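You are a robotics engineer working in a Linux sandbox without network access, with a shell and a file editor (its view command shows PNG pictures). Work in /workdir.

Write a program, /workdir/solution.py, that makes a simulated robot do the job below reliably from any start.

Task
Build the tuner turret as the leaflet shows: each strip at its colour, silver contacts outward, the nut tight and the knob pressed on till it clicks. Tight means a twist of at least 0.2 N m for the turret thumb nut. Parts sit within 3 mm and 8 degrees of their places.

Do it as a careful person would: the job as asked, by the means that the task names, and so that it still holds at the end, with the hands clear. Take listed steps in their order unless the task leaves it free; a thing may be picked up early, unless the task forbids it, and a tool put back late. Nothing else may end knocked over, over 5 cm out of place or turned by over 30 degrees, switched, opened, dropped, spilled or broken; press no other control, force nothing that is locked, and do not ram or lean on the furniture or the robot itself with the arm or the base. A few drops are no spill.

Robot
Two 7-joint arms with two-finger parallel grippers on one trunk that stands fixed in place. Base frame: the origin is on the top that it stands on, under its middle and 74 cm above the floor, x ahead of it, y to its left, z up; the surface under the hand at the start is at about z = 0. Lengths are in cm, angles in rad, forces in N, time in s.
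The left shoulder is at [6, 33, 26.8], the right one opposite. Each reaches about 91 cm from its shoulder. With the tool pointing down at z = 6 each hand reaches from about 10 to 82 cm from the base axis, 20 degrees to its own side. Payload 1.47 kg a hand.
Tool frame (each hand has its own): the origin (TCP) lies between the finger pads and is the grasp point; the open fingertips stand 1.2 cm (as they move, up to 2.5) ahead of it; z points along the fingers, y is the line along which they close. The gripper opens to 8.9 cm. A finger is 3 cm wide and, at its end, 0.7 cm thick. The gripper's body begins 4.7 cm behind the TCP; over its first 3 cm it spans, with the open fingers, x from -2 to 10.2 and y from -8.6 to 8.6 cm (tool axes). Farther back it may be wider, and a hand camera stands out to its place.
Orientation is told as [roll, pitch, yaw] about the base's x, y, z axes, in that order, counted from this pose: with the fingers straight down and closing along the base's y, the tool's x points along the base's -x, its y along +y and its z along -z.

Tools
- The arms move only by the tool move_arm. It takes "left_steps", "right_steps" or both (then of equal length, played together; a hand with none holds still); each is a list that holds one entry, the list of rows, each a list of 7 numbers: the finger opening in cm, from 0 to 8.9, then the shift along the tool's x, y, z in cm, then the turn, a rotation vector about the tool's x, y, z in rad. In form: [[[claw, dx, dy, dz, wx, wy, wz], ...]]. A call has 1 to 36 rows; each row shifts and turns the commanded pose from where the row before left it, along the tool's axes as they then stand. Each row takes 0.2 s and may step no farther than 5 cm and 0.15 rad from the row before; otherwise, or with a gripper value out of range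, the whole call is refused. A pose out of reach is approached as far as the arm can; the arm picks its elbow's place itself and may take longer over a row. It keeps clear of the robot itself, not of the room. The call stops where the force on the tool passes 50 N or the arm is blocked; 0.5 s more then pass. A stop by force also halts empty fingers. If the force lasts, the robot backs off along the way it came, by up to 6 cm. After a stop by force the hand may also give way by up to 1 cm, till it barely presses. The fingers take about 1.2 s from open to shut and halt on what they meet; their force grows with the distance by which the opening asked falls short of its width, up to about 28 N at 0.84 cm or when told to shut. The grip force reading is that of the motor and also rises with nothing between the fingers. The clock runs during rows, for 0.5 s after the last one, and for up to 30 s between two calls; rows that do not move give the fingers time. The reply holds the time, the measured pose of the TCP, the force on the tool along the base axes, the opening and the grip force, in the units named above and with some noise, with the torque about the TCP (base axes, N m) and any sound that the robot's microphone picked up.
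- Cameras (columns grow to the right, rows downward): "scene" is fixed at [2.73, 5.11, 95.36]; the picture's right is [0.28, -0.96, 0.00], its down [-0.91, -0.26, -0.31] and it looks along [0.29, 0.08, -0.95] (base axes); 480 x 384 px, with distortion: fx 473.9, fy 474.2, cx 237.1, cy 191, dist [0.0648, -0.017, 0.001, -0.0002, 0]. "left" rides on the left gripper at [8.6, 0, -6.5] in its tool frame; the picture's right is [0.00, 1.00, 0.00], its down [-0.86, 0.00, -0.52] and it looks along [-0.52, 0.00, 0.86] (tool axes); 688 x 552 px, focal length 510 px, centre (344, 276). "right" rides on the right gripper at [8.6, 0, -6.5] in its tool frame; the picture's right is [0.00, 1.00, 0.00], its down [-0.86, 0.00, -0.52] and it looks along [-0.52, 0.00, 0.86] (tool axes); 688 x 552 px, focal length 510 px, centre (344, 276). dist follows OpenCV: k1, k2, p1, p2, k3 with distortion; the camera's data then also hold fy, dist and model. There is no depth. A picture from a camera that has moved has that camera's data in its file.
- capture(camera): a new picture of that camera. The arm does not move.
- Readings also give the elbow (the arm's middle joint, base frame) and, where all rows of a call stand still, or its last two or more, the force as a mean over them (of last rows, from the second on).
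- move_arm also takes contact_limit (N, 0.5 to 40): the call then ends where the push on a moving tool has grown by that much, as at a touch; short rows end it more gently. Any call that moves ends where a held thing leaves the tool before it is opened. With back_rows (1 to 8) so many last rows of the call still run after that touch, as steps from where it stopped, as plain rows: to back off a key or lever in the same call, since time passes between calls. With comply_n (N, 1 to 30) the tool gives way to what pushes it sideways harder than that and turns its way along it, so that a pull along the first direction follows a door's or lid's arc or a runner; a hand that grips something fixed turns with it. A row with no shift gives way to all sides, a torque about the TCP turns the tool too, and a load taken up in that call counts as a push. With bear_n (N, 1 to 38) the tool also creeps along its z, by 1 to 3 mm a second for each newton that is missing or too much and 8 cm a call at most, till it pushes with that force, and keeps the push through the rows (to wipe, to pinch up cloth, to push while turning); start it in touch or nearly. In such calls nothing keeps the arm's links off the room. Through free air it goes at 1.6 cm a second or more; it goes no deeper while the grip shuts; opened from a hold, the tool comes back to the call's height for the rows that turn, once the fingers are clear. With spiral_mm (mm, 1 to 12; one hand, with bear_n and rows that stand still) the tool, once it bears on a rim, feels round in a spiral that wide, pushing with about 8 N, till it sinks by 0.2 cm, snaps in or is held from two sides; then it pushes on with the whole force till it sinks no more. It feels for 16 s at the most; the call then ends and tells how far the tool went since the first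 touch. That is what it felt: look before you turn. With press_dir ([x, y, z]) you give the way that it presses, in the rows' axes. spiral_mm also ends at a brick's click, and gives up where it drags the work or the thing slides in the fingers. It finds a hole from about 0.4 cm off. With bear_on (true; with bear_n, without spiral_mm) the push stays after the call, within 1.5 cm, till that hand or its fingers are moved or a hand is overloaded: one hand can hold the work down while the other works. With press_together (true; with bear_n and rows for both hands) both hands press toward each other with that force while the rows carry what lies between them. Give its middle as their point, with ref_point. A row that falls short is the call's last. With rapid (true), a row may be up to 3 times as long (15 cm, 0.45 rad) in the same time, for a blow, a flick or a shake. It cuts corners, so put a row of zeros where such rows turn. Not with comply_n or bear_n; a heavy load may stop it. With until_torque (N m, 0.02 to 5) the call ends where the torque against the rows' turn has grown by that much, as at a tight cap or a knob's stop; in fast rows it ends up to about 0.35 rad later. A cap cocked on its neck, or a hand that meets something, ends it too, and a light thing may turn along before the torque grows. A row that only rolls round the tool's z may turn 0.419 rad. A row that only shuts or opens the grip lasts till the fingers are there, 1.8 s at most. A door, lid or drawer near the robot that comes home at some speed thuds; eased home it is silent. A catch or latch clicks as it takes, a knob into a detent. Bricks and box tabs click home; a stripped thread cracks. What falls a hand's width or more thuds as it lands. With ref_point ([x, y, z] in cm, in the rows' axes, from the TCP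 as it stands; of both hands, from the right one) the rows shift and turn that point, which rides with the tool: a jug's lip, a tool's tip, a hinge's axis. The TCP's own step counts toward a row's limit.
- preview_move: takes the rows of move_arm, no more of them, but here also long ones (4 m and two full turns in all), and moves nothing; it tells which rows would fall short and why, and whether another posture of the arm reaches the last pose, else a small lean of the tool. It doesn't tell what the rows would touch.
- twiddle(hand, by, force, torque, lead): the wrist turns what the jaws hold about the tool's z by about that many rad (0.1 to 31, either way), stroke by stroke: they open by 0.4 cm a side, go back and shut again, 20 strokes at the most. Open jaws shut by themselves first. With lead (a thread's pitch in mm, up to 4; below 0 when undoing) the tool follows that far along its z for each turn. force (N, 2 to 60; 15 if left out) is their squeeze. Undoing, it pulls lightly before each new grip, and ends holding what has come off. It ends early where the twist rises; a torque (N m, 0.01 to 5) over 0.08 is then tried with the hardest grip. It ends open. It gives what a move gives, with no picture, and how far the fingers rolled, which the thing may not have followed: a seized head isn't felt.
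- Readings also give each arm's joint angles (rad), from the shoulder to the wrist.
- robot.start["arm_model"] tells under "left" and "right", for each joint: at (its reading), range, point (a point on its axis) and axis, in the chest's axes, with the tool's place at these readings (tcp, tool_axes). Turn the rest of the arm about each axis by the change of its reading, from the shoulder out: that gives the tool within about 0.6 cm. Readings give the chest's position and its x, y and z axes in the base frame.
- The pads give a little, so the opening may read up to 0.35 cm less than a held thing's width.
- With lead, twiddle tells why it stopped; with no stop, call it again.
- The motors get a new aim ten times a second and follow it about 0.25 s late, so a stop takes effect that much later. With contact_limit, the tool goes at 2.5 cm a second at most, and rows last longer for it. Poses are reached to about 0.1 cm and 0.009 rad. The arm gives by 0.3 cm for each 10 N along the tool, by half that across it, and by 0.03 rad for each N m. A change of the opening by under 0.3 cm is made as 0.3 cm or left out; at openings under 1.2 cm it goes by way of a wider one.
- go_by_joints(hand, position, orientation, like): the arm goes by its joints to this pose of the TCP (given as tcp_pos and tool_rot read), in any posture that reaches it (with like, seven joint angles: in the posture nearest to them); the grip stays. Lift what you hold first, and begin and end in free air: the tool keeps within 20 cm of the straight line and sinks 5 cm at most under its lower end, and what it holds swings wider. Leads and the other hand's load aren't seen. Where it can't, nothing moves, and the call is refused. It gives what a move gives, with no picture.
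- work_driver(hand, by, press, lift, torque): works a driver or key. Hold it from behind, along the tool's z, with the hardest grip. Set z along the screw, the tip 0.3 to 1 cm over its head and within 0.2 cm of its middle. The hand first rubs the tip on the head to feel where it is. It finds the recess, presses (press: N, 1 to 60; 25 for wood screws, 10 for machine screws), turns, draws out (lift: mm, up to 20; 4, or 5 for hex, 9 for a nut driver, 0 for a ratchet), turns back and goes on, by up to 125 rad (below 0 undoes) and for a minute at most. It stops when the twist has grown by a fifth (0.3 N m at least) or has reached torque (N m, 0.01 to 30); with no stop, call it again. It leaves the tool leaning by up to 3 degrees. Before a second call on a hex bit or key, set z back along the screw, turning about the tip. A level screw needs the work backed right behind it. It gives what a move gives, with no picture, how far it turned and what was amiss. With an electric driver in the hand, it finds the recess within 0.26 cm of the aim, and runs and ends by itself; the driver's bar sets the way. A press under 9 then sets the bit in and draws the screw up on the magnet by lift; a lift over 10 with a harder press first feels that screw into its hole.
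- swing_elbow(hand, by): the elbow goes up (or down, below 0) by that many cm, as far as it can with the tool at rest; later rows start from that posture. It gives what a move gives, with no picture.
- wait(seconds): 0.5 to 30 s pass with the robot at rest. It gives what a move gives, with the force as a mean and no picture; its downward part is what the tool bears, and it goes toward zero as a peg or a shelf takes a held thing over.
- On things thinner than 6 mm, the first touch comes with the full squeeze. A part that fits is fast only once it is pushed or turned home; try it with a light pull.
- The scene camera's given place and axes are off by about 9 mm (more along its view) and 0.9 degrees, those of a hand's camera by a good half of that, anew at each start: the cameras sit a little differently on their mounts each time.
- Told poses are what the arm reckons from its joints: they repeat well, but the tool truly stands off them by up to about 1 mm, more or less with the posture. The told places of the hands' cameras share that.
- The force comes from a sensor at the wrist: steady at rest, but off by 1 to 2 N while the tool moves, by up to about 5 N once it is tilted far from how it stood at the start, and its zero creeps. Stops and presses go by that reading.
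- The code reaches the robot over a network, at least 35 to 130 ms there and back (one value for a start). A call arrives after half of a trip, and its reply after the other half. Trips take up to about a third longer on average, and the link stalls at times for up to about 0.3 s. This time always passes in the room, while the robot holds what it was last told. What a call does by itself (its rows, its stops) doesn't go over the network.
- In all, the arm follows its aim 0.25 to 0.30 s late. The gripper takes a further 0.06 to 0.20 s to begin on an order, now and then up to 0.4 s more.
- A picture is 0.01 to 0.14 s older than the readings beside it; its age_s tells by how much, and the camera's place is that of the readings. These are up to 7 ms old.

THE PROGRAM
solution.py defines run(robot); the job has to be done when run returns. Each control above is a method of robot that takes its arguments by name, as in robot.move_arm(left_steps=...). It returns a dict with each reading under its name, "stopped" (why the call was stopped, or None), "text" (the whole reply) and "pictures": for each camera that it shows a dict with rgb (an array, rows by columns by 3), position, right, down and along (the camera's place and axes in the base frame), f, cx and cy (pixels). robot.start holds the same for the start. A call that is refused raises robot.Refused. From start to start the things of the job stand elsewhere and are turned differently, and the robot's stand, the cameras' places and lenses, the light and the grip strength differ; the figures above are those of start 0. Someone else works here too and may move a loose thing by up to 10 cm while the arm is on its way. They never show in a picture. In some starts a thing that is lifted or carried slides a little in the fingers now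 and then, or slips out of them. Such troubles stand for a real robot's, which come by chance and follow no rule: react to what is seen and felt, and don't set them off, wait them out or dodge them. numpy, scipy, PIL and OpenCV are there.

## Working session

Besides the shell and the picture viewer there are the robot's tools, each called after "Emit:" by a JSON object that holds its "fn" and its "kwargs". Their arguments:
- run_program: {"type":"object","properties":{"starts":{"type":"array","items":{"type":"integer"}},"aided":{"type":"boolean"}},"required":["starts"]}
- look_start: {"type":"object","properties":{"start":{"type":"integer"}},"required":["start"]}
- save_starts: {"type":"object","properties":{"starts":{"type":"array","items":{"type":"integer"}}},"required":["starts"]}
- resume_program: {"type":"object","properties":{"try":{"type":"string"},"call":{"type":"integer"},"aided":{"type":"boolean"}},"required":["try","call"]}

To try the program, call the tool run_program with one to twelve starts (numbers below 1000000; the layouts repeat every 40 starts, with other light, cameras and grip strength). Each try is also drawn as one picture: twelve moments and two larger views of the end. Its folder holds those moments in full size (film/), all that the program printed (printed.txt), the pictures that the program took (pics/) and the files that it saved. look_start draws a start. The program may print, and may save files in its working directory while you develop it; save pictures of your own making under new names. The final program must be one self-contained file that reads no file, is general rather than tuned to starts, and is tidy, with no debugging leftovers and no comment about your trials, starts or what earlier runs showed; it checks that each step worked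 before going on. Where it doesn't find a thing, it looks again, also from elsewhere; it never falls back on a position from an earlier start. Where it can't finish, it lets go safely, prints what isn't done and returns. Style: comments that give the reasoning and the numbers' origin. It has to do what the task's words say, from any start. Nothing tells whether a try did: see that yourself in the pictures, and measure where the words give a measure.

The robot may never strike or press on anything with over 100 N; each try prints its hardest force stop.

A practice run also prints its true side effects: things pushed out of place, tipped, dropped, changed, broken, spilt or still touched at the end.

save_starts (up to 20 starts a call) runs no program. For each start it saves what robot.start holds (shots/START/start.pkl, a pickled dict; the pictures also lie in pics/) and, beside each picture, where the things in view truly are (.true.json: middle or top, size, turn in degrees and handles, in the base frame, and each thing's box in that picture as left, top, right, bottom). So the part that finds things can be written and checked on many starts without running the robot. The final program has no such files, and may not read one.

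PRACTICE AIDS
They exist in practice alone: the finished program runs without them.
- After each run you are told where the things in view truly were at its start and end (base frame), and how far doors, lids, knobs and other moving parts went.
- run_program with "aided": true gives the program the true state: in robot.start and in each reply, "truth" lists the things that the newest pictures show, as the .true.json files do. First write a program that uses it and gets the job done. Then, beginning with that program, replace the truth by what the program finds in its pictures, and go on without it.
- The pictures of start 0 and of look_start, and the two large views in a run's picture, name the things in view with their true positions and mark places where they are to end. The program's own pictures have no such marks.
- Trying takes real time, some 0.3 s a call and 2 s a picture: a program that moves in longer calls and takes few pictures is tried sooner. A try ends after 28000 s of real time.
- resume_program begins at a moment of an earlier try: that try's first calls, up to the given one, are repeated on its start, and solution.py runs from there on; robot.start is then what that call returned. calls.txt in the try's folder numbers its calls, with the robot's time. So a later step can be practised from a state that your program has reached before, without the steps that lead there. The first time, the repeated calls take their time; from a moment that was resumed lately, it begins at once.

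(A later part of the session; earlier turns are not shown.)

```bash
cd /workdir && for r in runs/051_*; do echo "$r L=$(ls $r/pics/*left.png | wc -l) R=$(ls $r/pics/*right.png | wc -l) S=$(ls $r/pics/*scene.png 2>/dev/null| wc -l)"; done; python - <<'E'
import glob
from PIL import Image, ImageDraw
for st in (1012,):
    ps=sorted(glob.glob(f'/workdir/runs/051_start{st}/pics/*.png'))
    W,H=200,160; n=10
    M=Image.new('RGB',(W*n,H*((len(ps)+n-1)//n)))
    for i,p in enumerate(ps):
        im=Image.open(p).convert('RGB').resize((W,H)); ImageDraw.Draw(im).text((3,3),p.split('/')[-1][:-4],fill=(255,255,0)); M.paste(im,((i%n)*W,(i//n)*H))
    M.save(f'/tmp/all{st}.png'); print(M.size)
E
```

```text
runs/051_start1012 L=54 R=28 S=1
runs/051_start1013 L=65 R=8 S=1
runs/051_start1014 L=50 R=26 S=1
runs/051_start1015 L=56 R=19 S=1
runs/051_start1016 L=44 R=34 S=1
runs/051_start1017 L=32 R=41 S=1
runs/051_start1018 L=41 R=36 S=1
runs/051_start1019 L=44 R=28 S=1
runs/051_start1020 L=32 R=41 S=1
runs/051_start1021 L=26 R=47 S=1
runs/051_start1022 L=29 R=44 S=1
runs/051_start1023 L=49 R=24 S=1
(2000, 1440)
```

View /tmp/all1012.png

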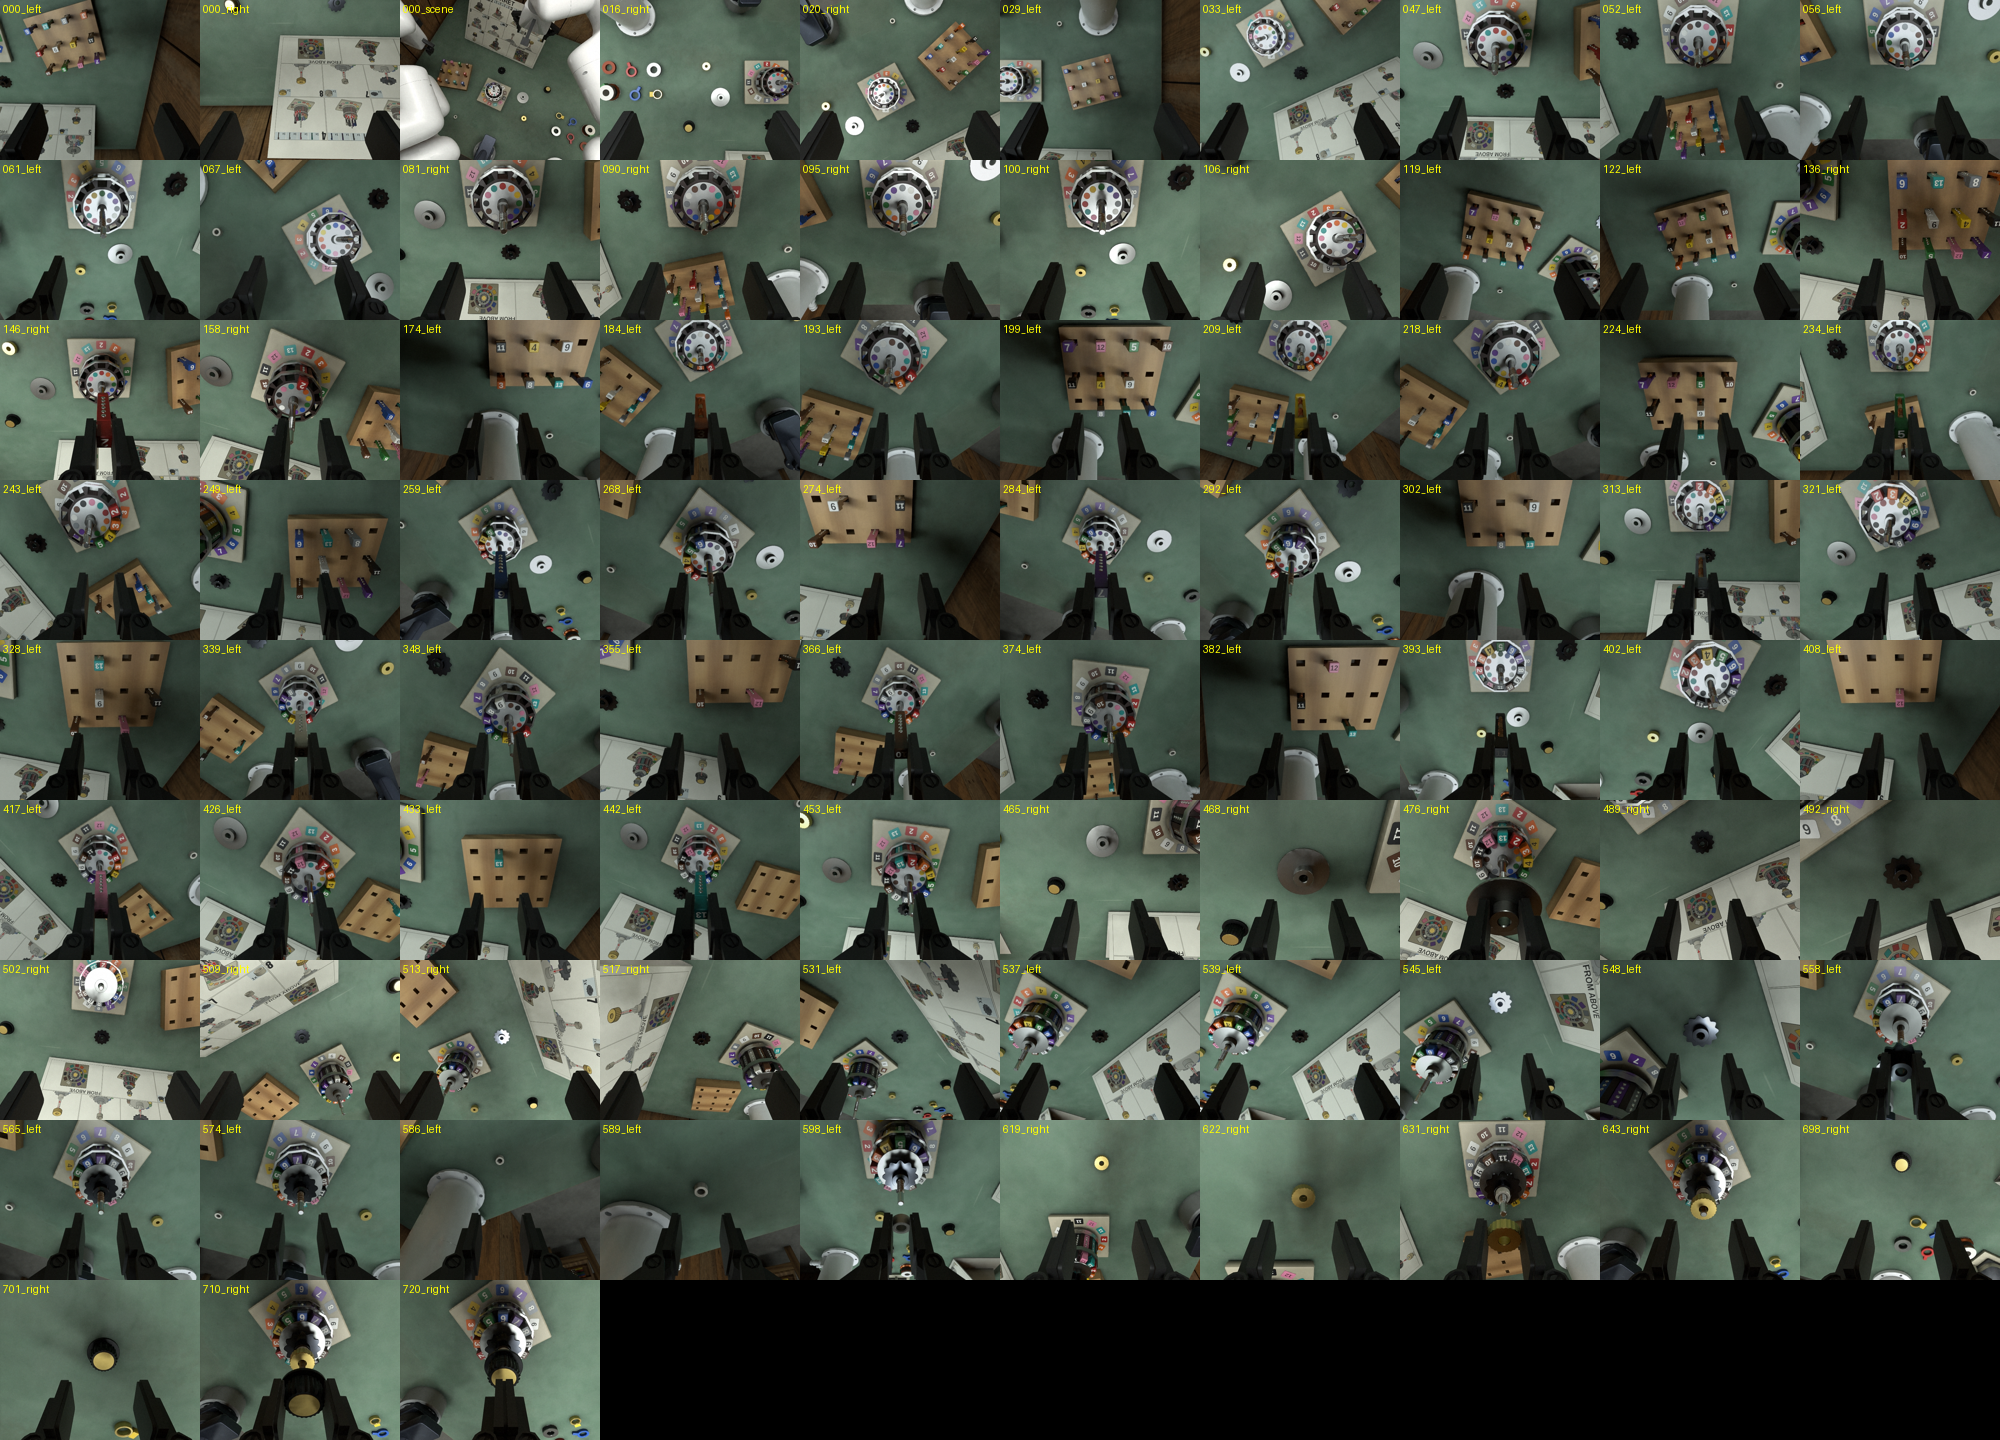

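```bash
cd /workdir && python - <<'E'
import glob
from PIL import Image, ImageDraw
for st in (1014,1015,1016,1018):
    ps=sorted(glob.glob(f'/workdir/runs/051_start{st}/pics/*.png'))
    W,H=180,144; n=11
    M=Image.new('RGB',(W*n,H*((len(ps)+n-1)//n)))
    for i,p in enumerate(ps):
        im=Image.open(p).convert('RGB').resize((W,H)); ImageDraw.Draw(im).text((3,3),p.split('/')[-1][:-4],fill=(255,255,0)); M.paste(im,((i%n)*W,(i//n)*H))
    M.save(f'/tmp/all{st}.png'); print(M.size)
E
```

```text
(1980, 1008)
(1980, 1008)
(1980, 1152)
(1980, 1152)
```

View /tmp/all1016.png

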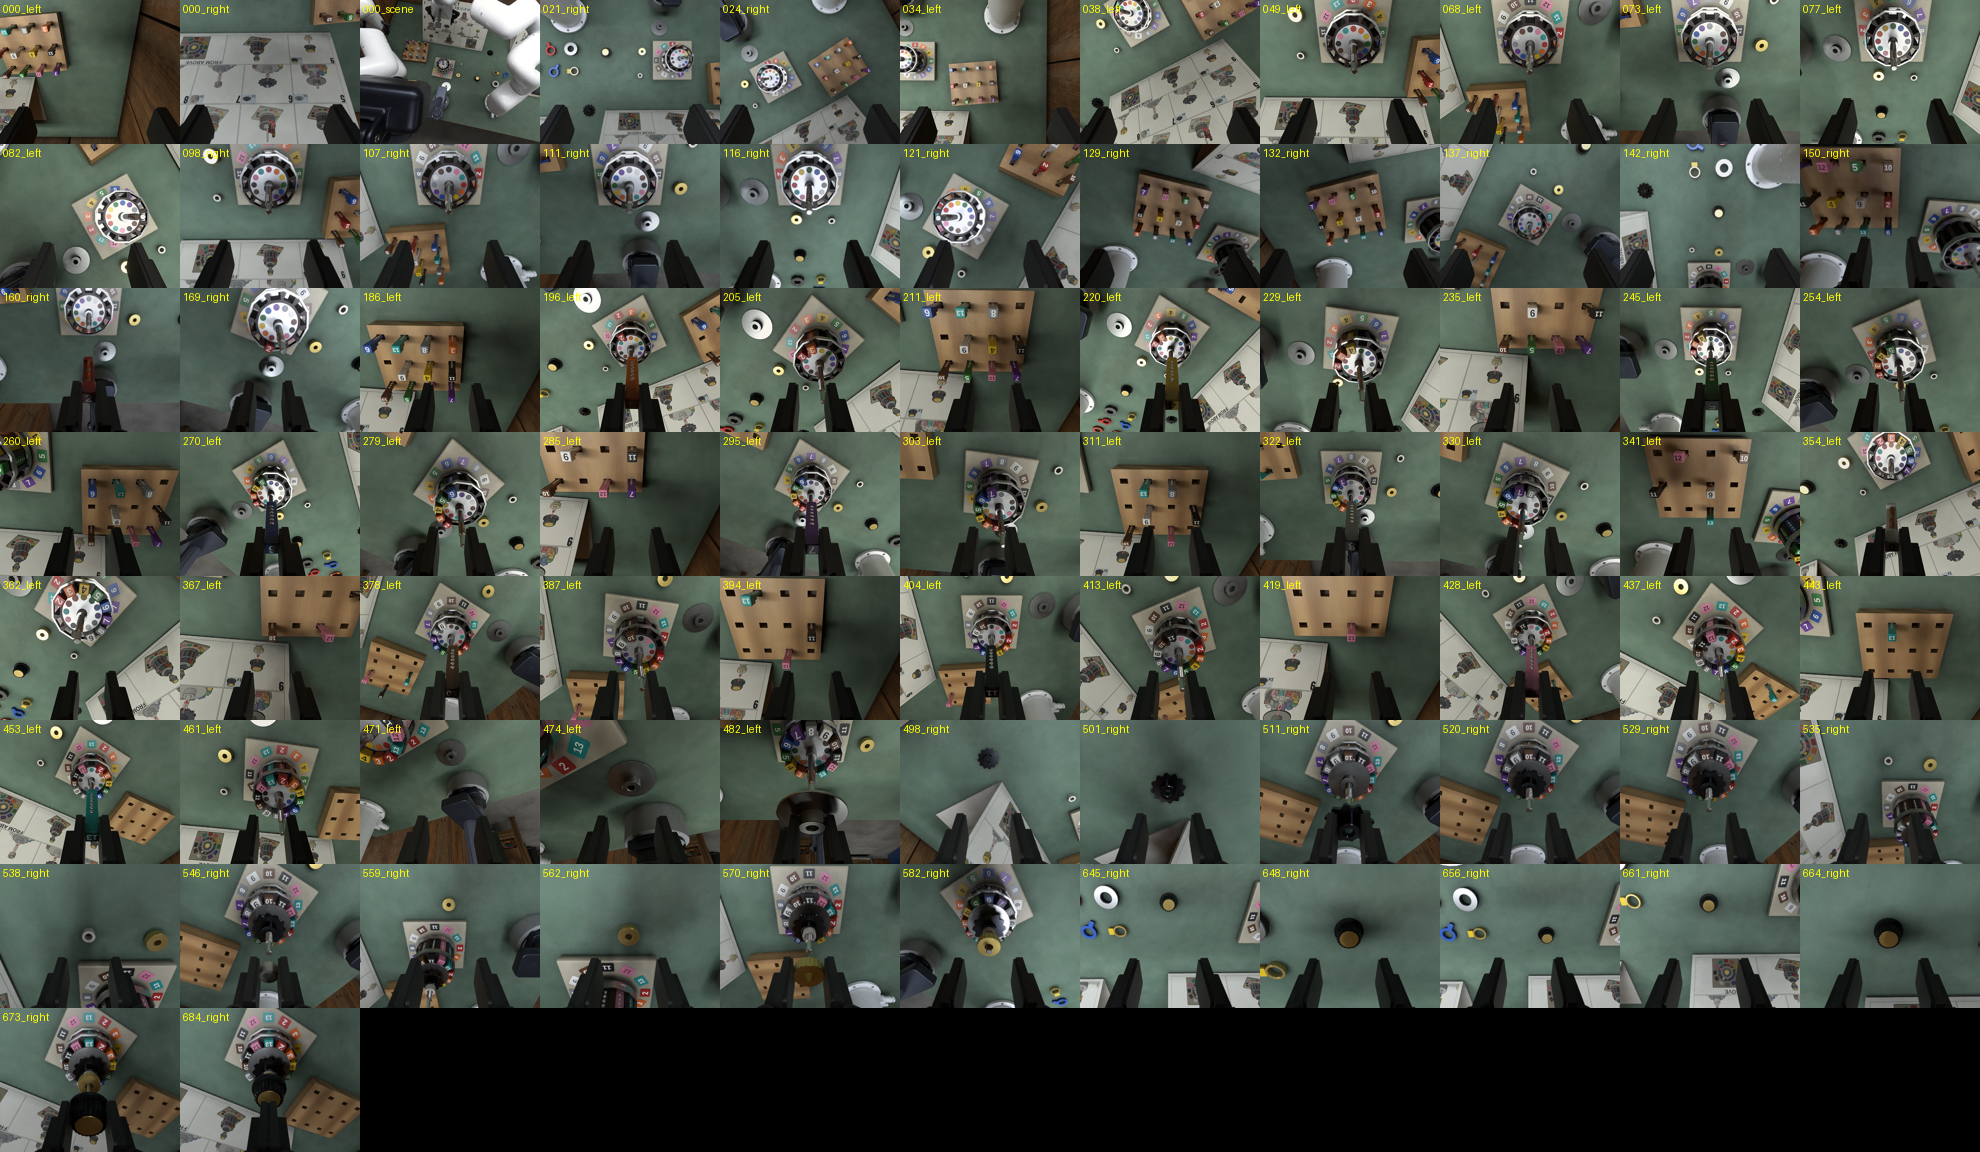

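View /tmp/all1018.png

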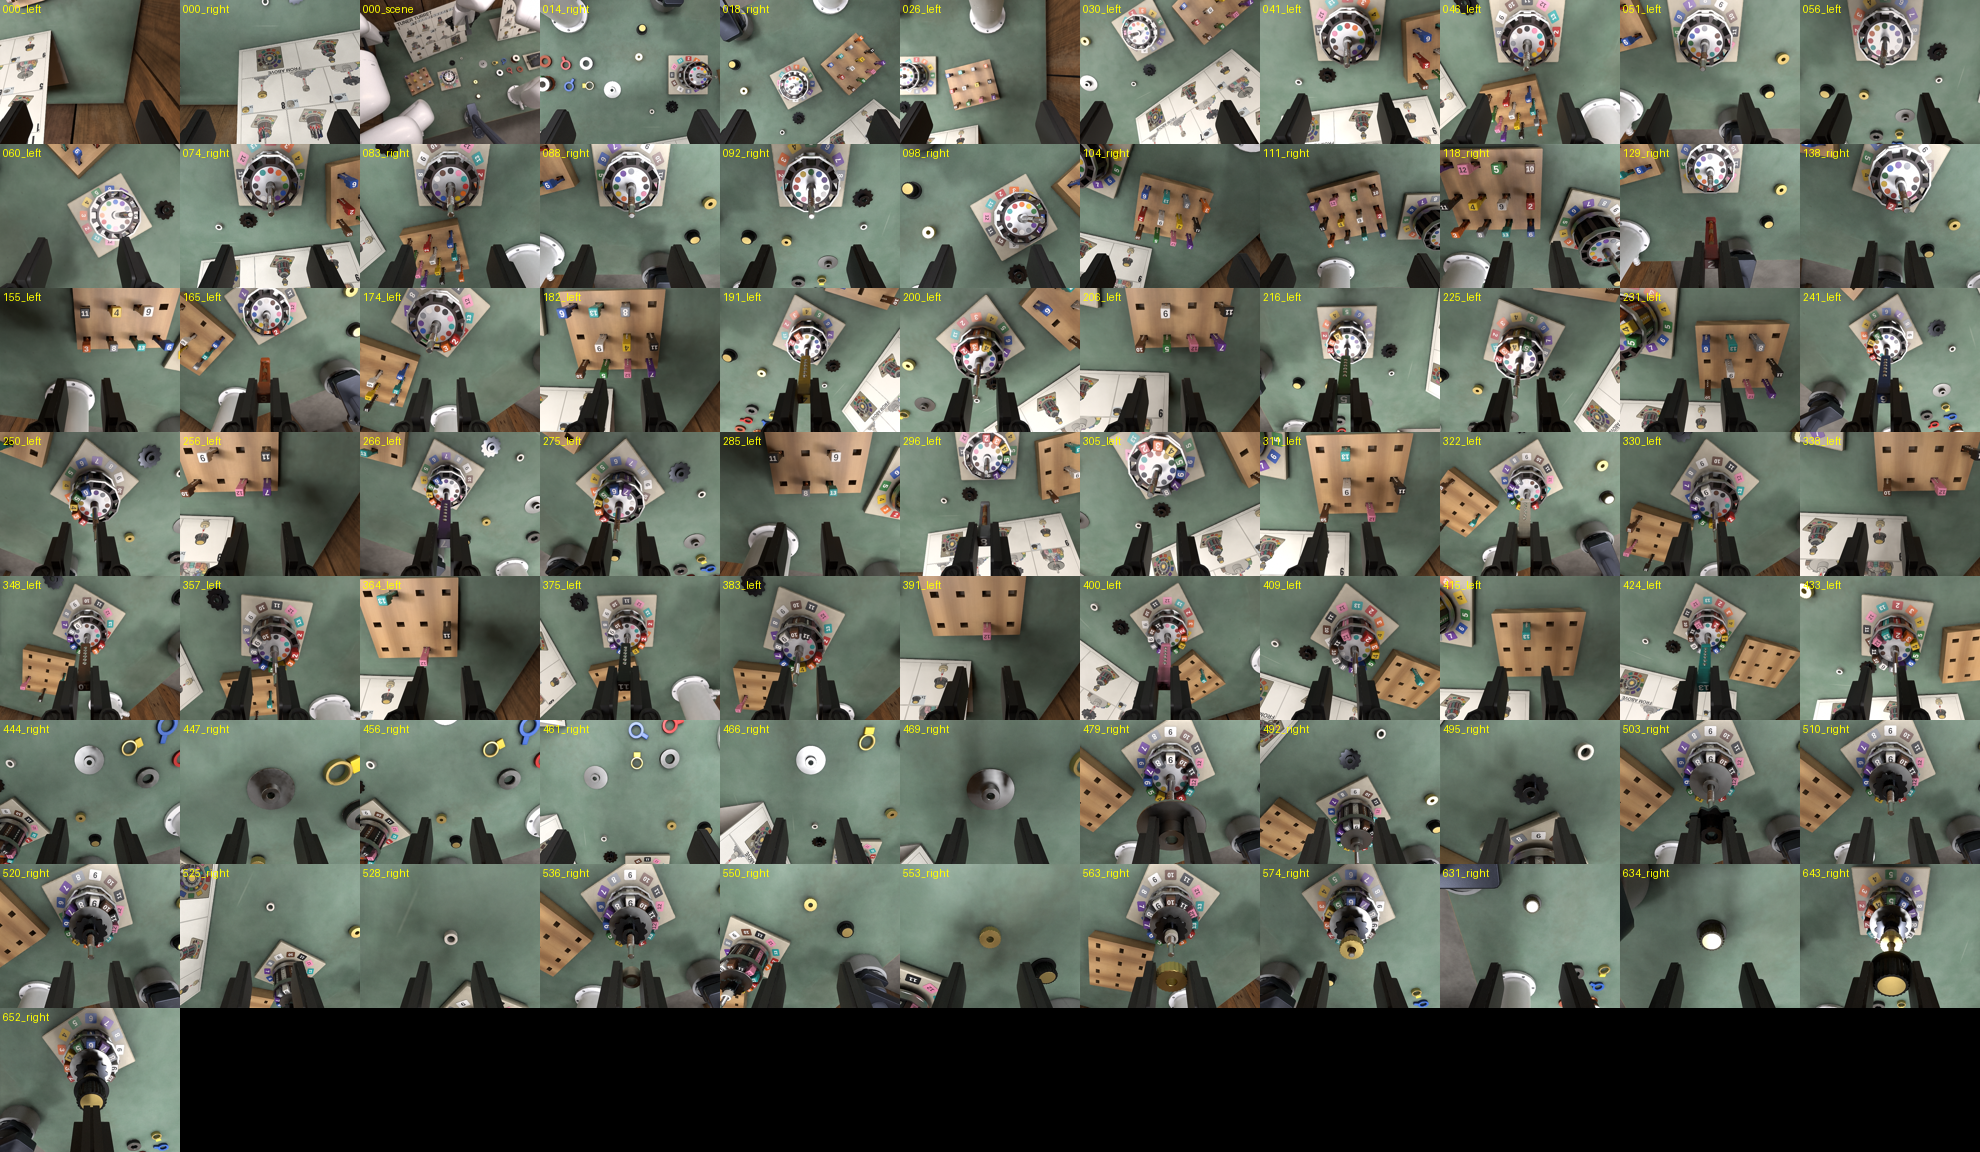

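View /tmp/all1014.png

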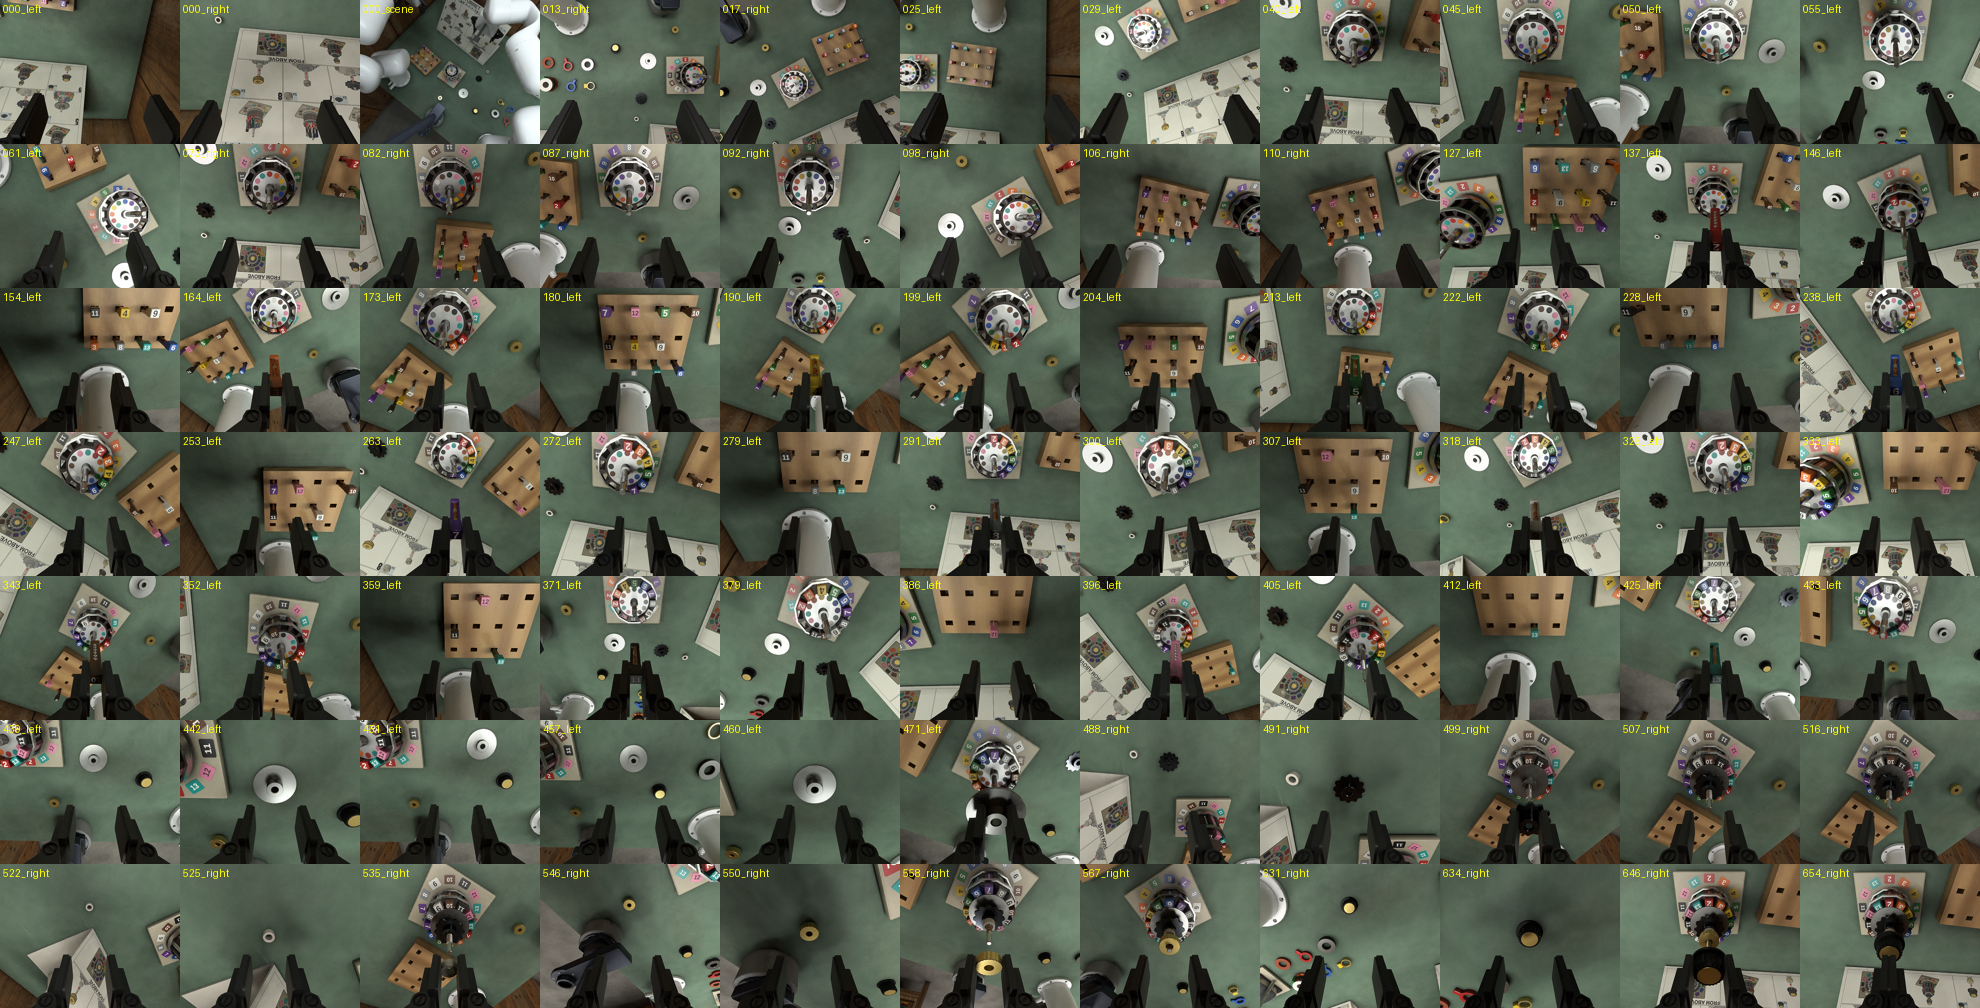

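View /tmp/all1015.png

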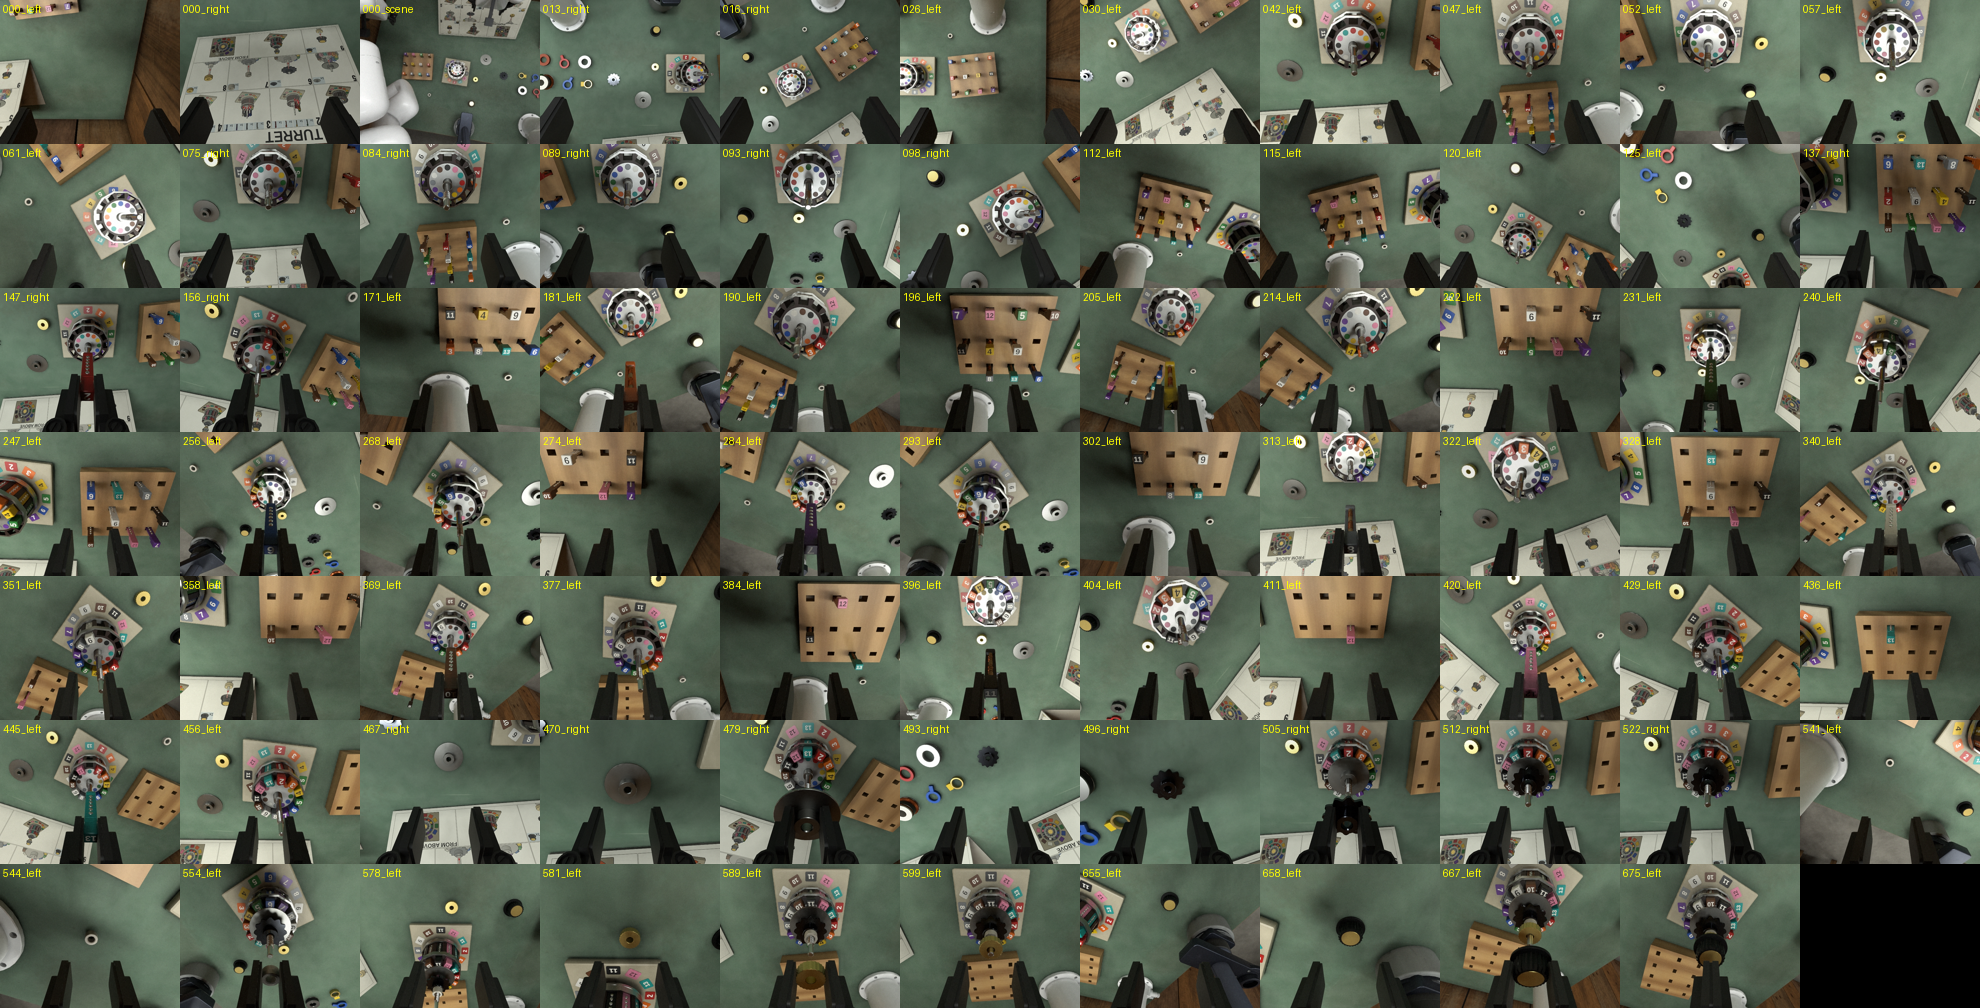

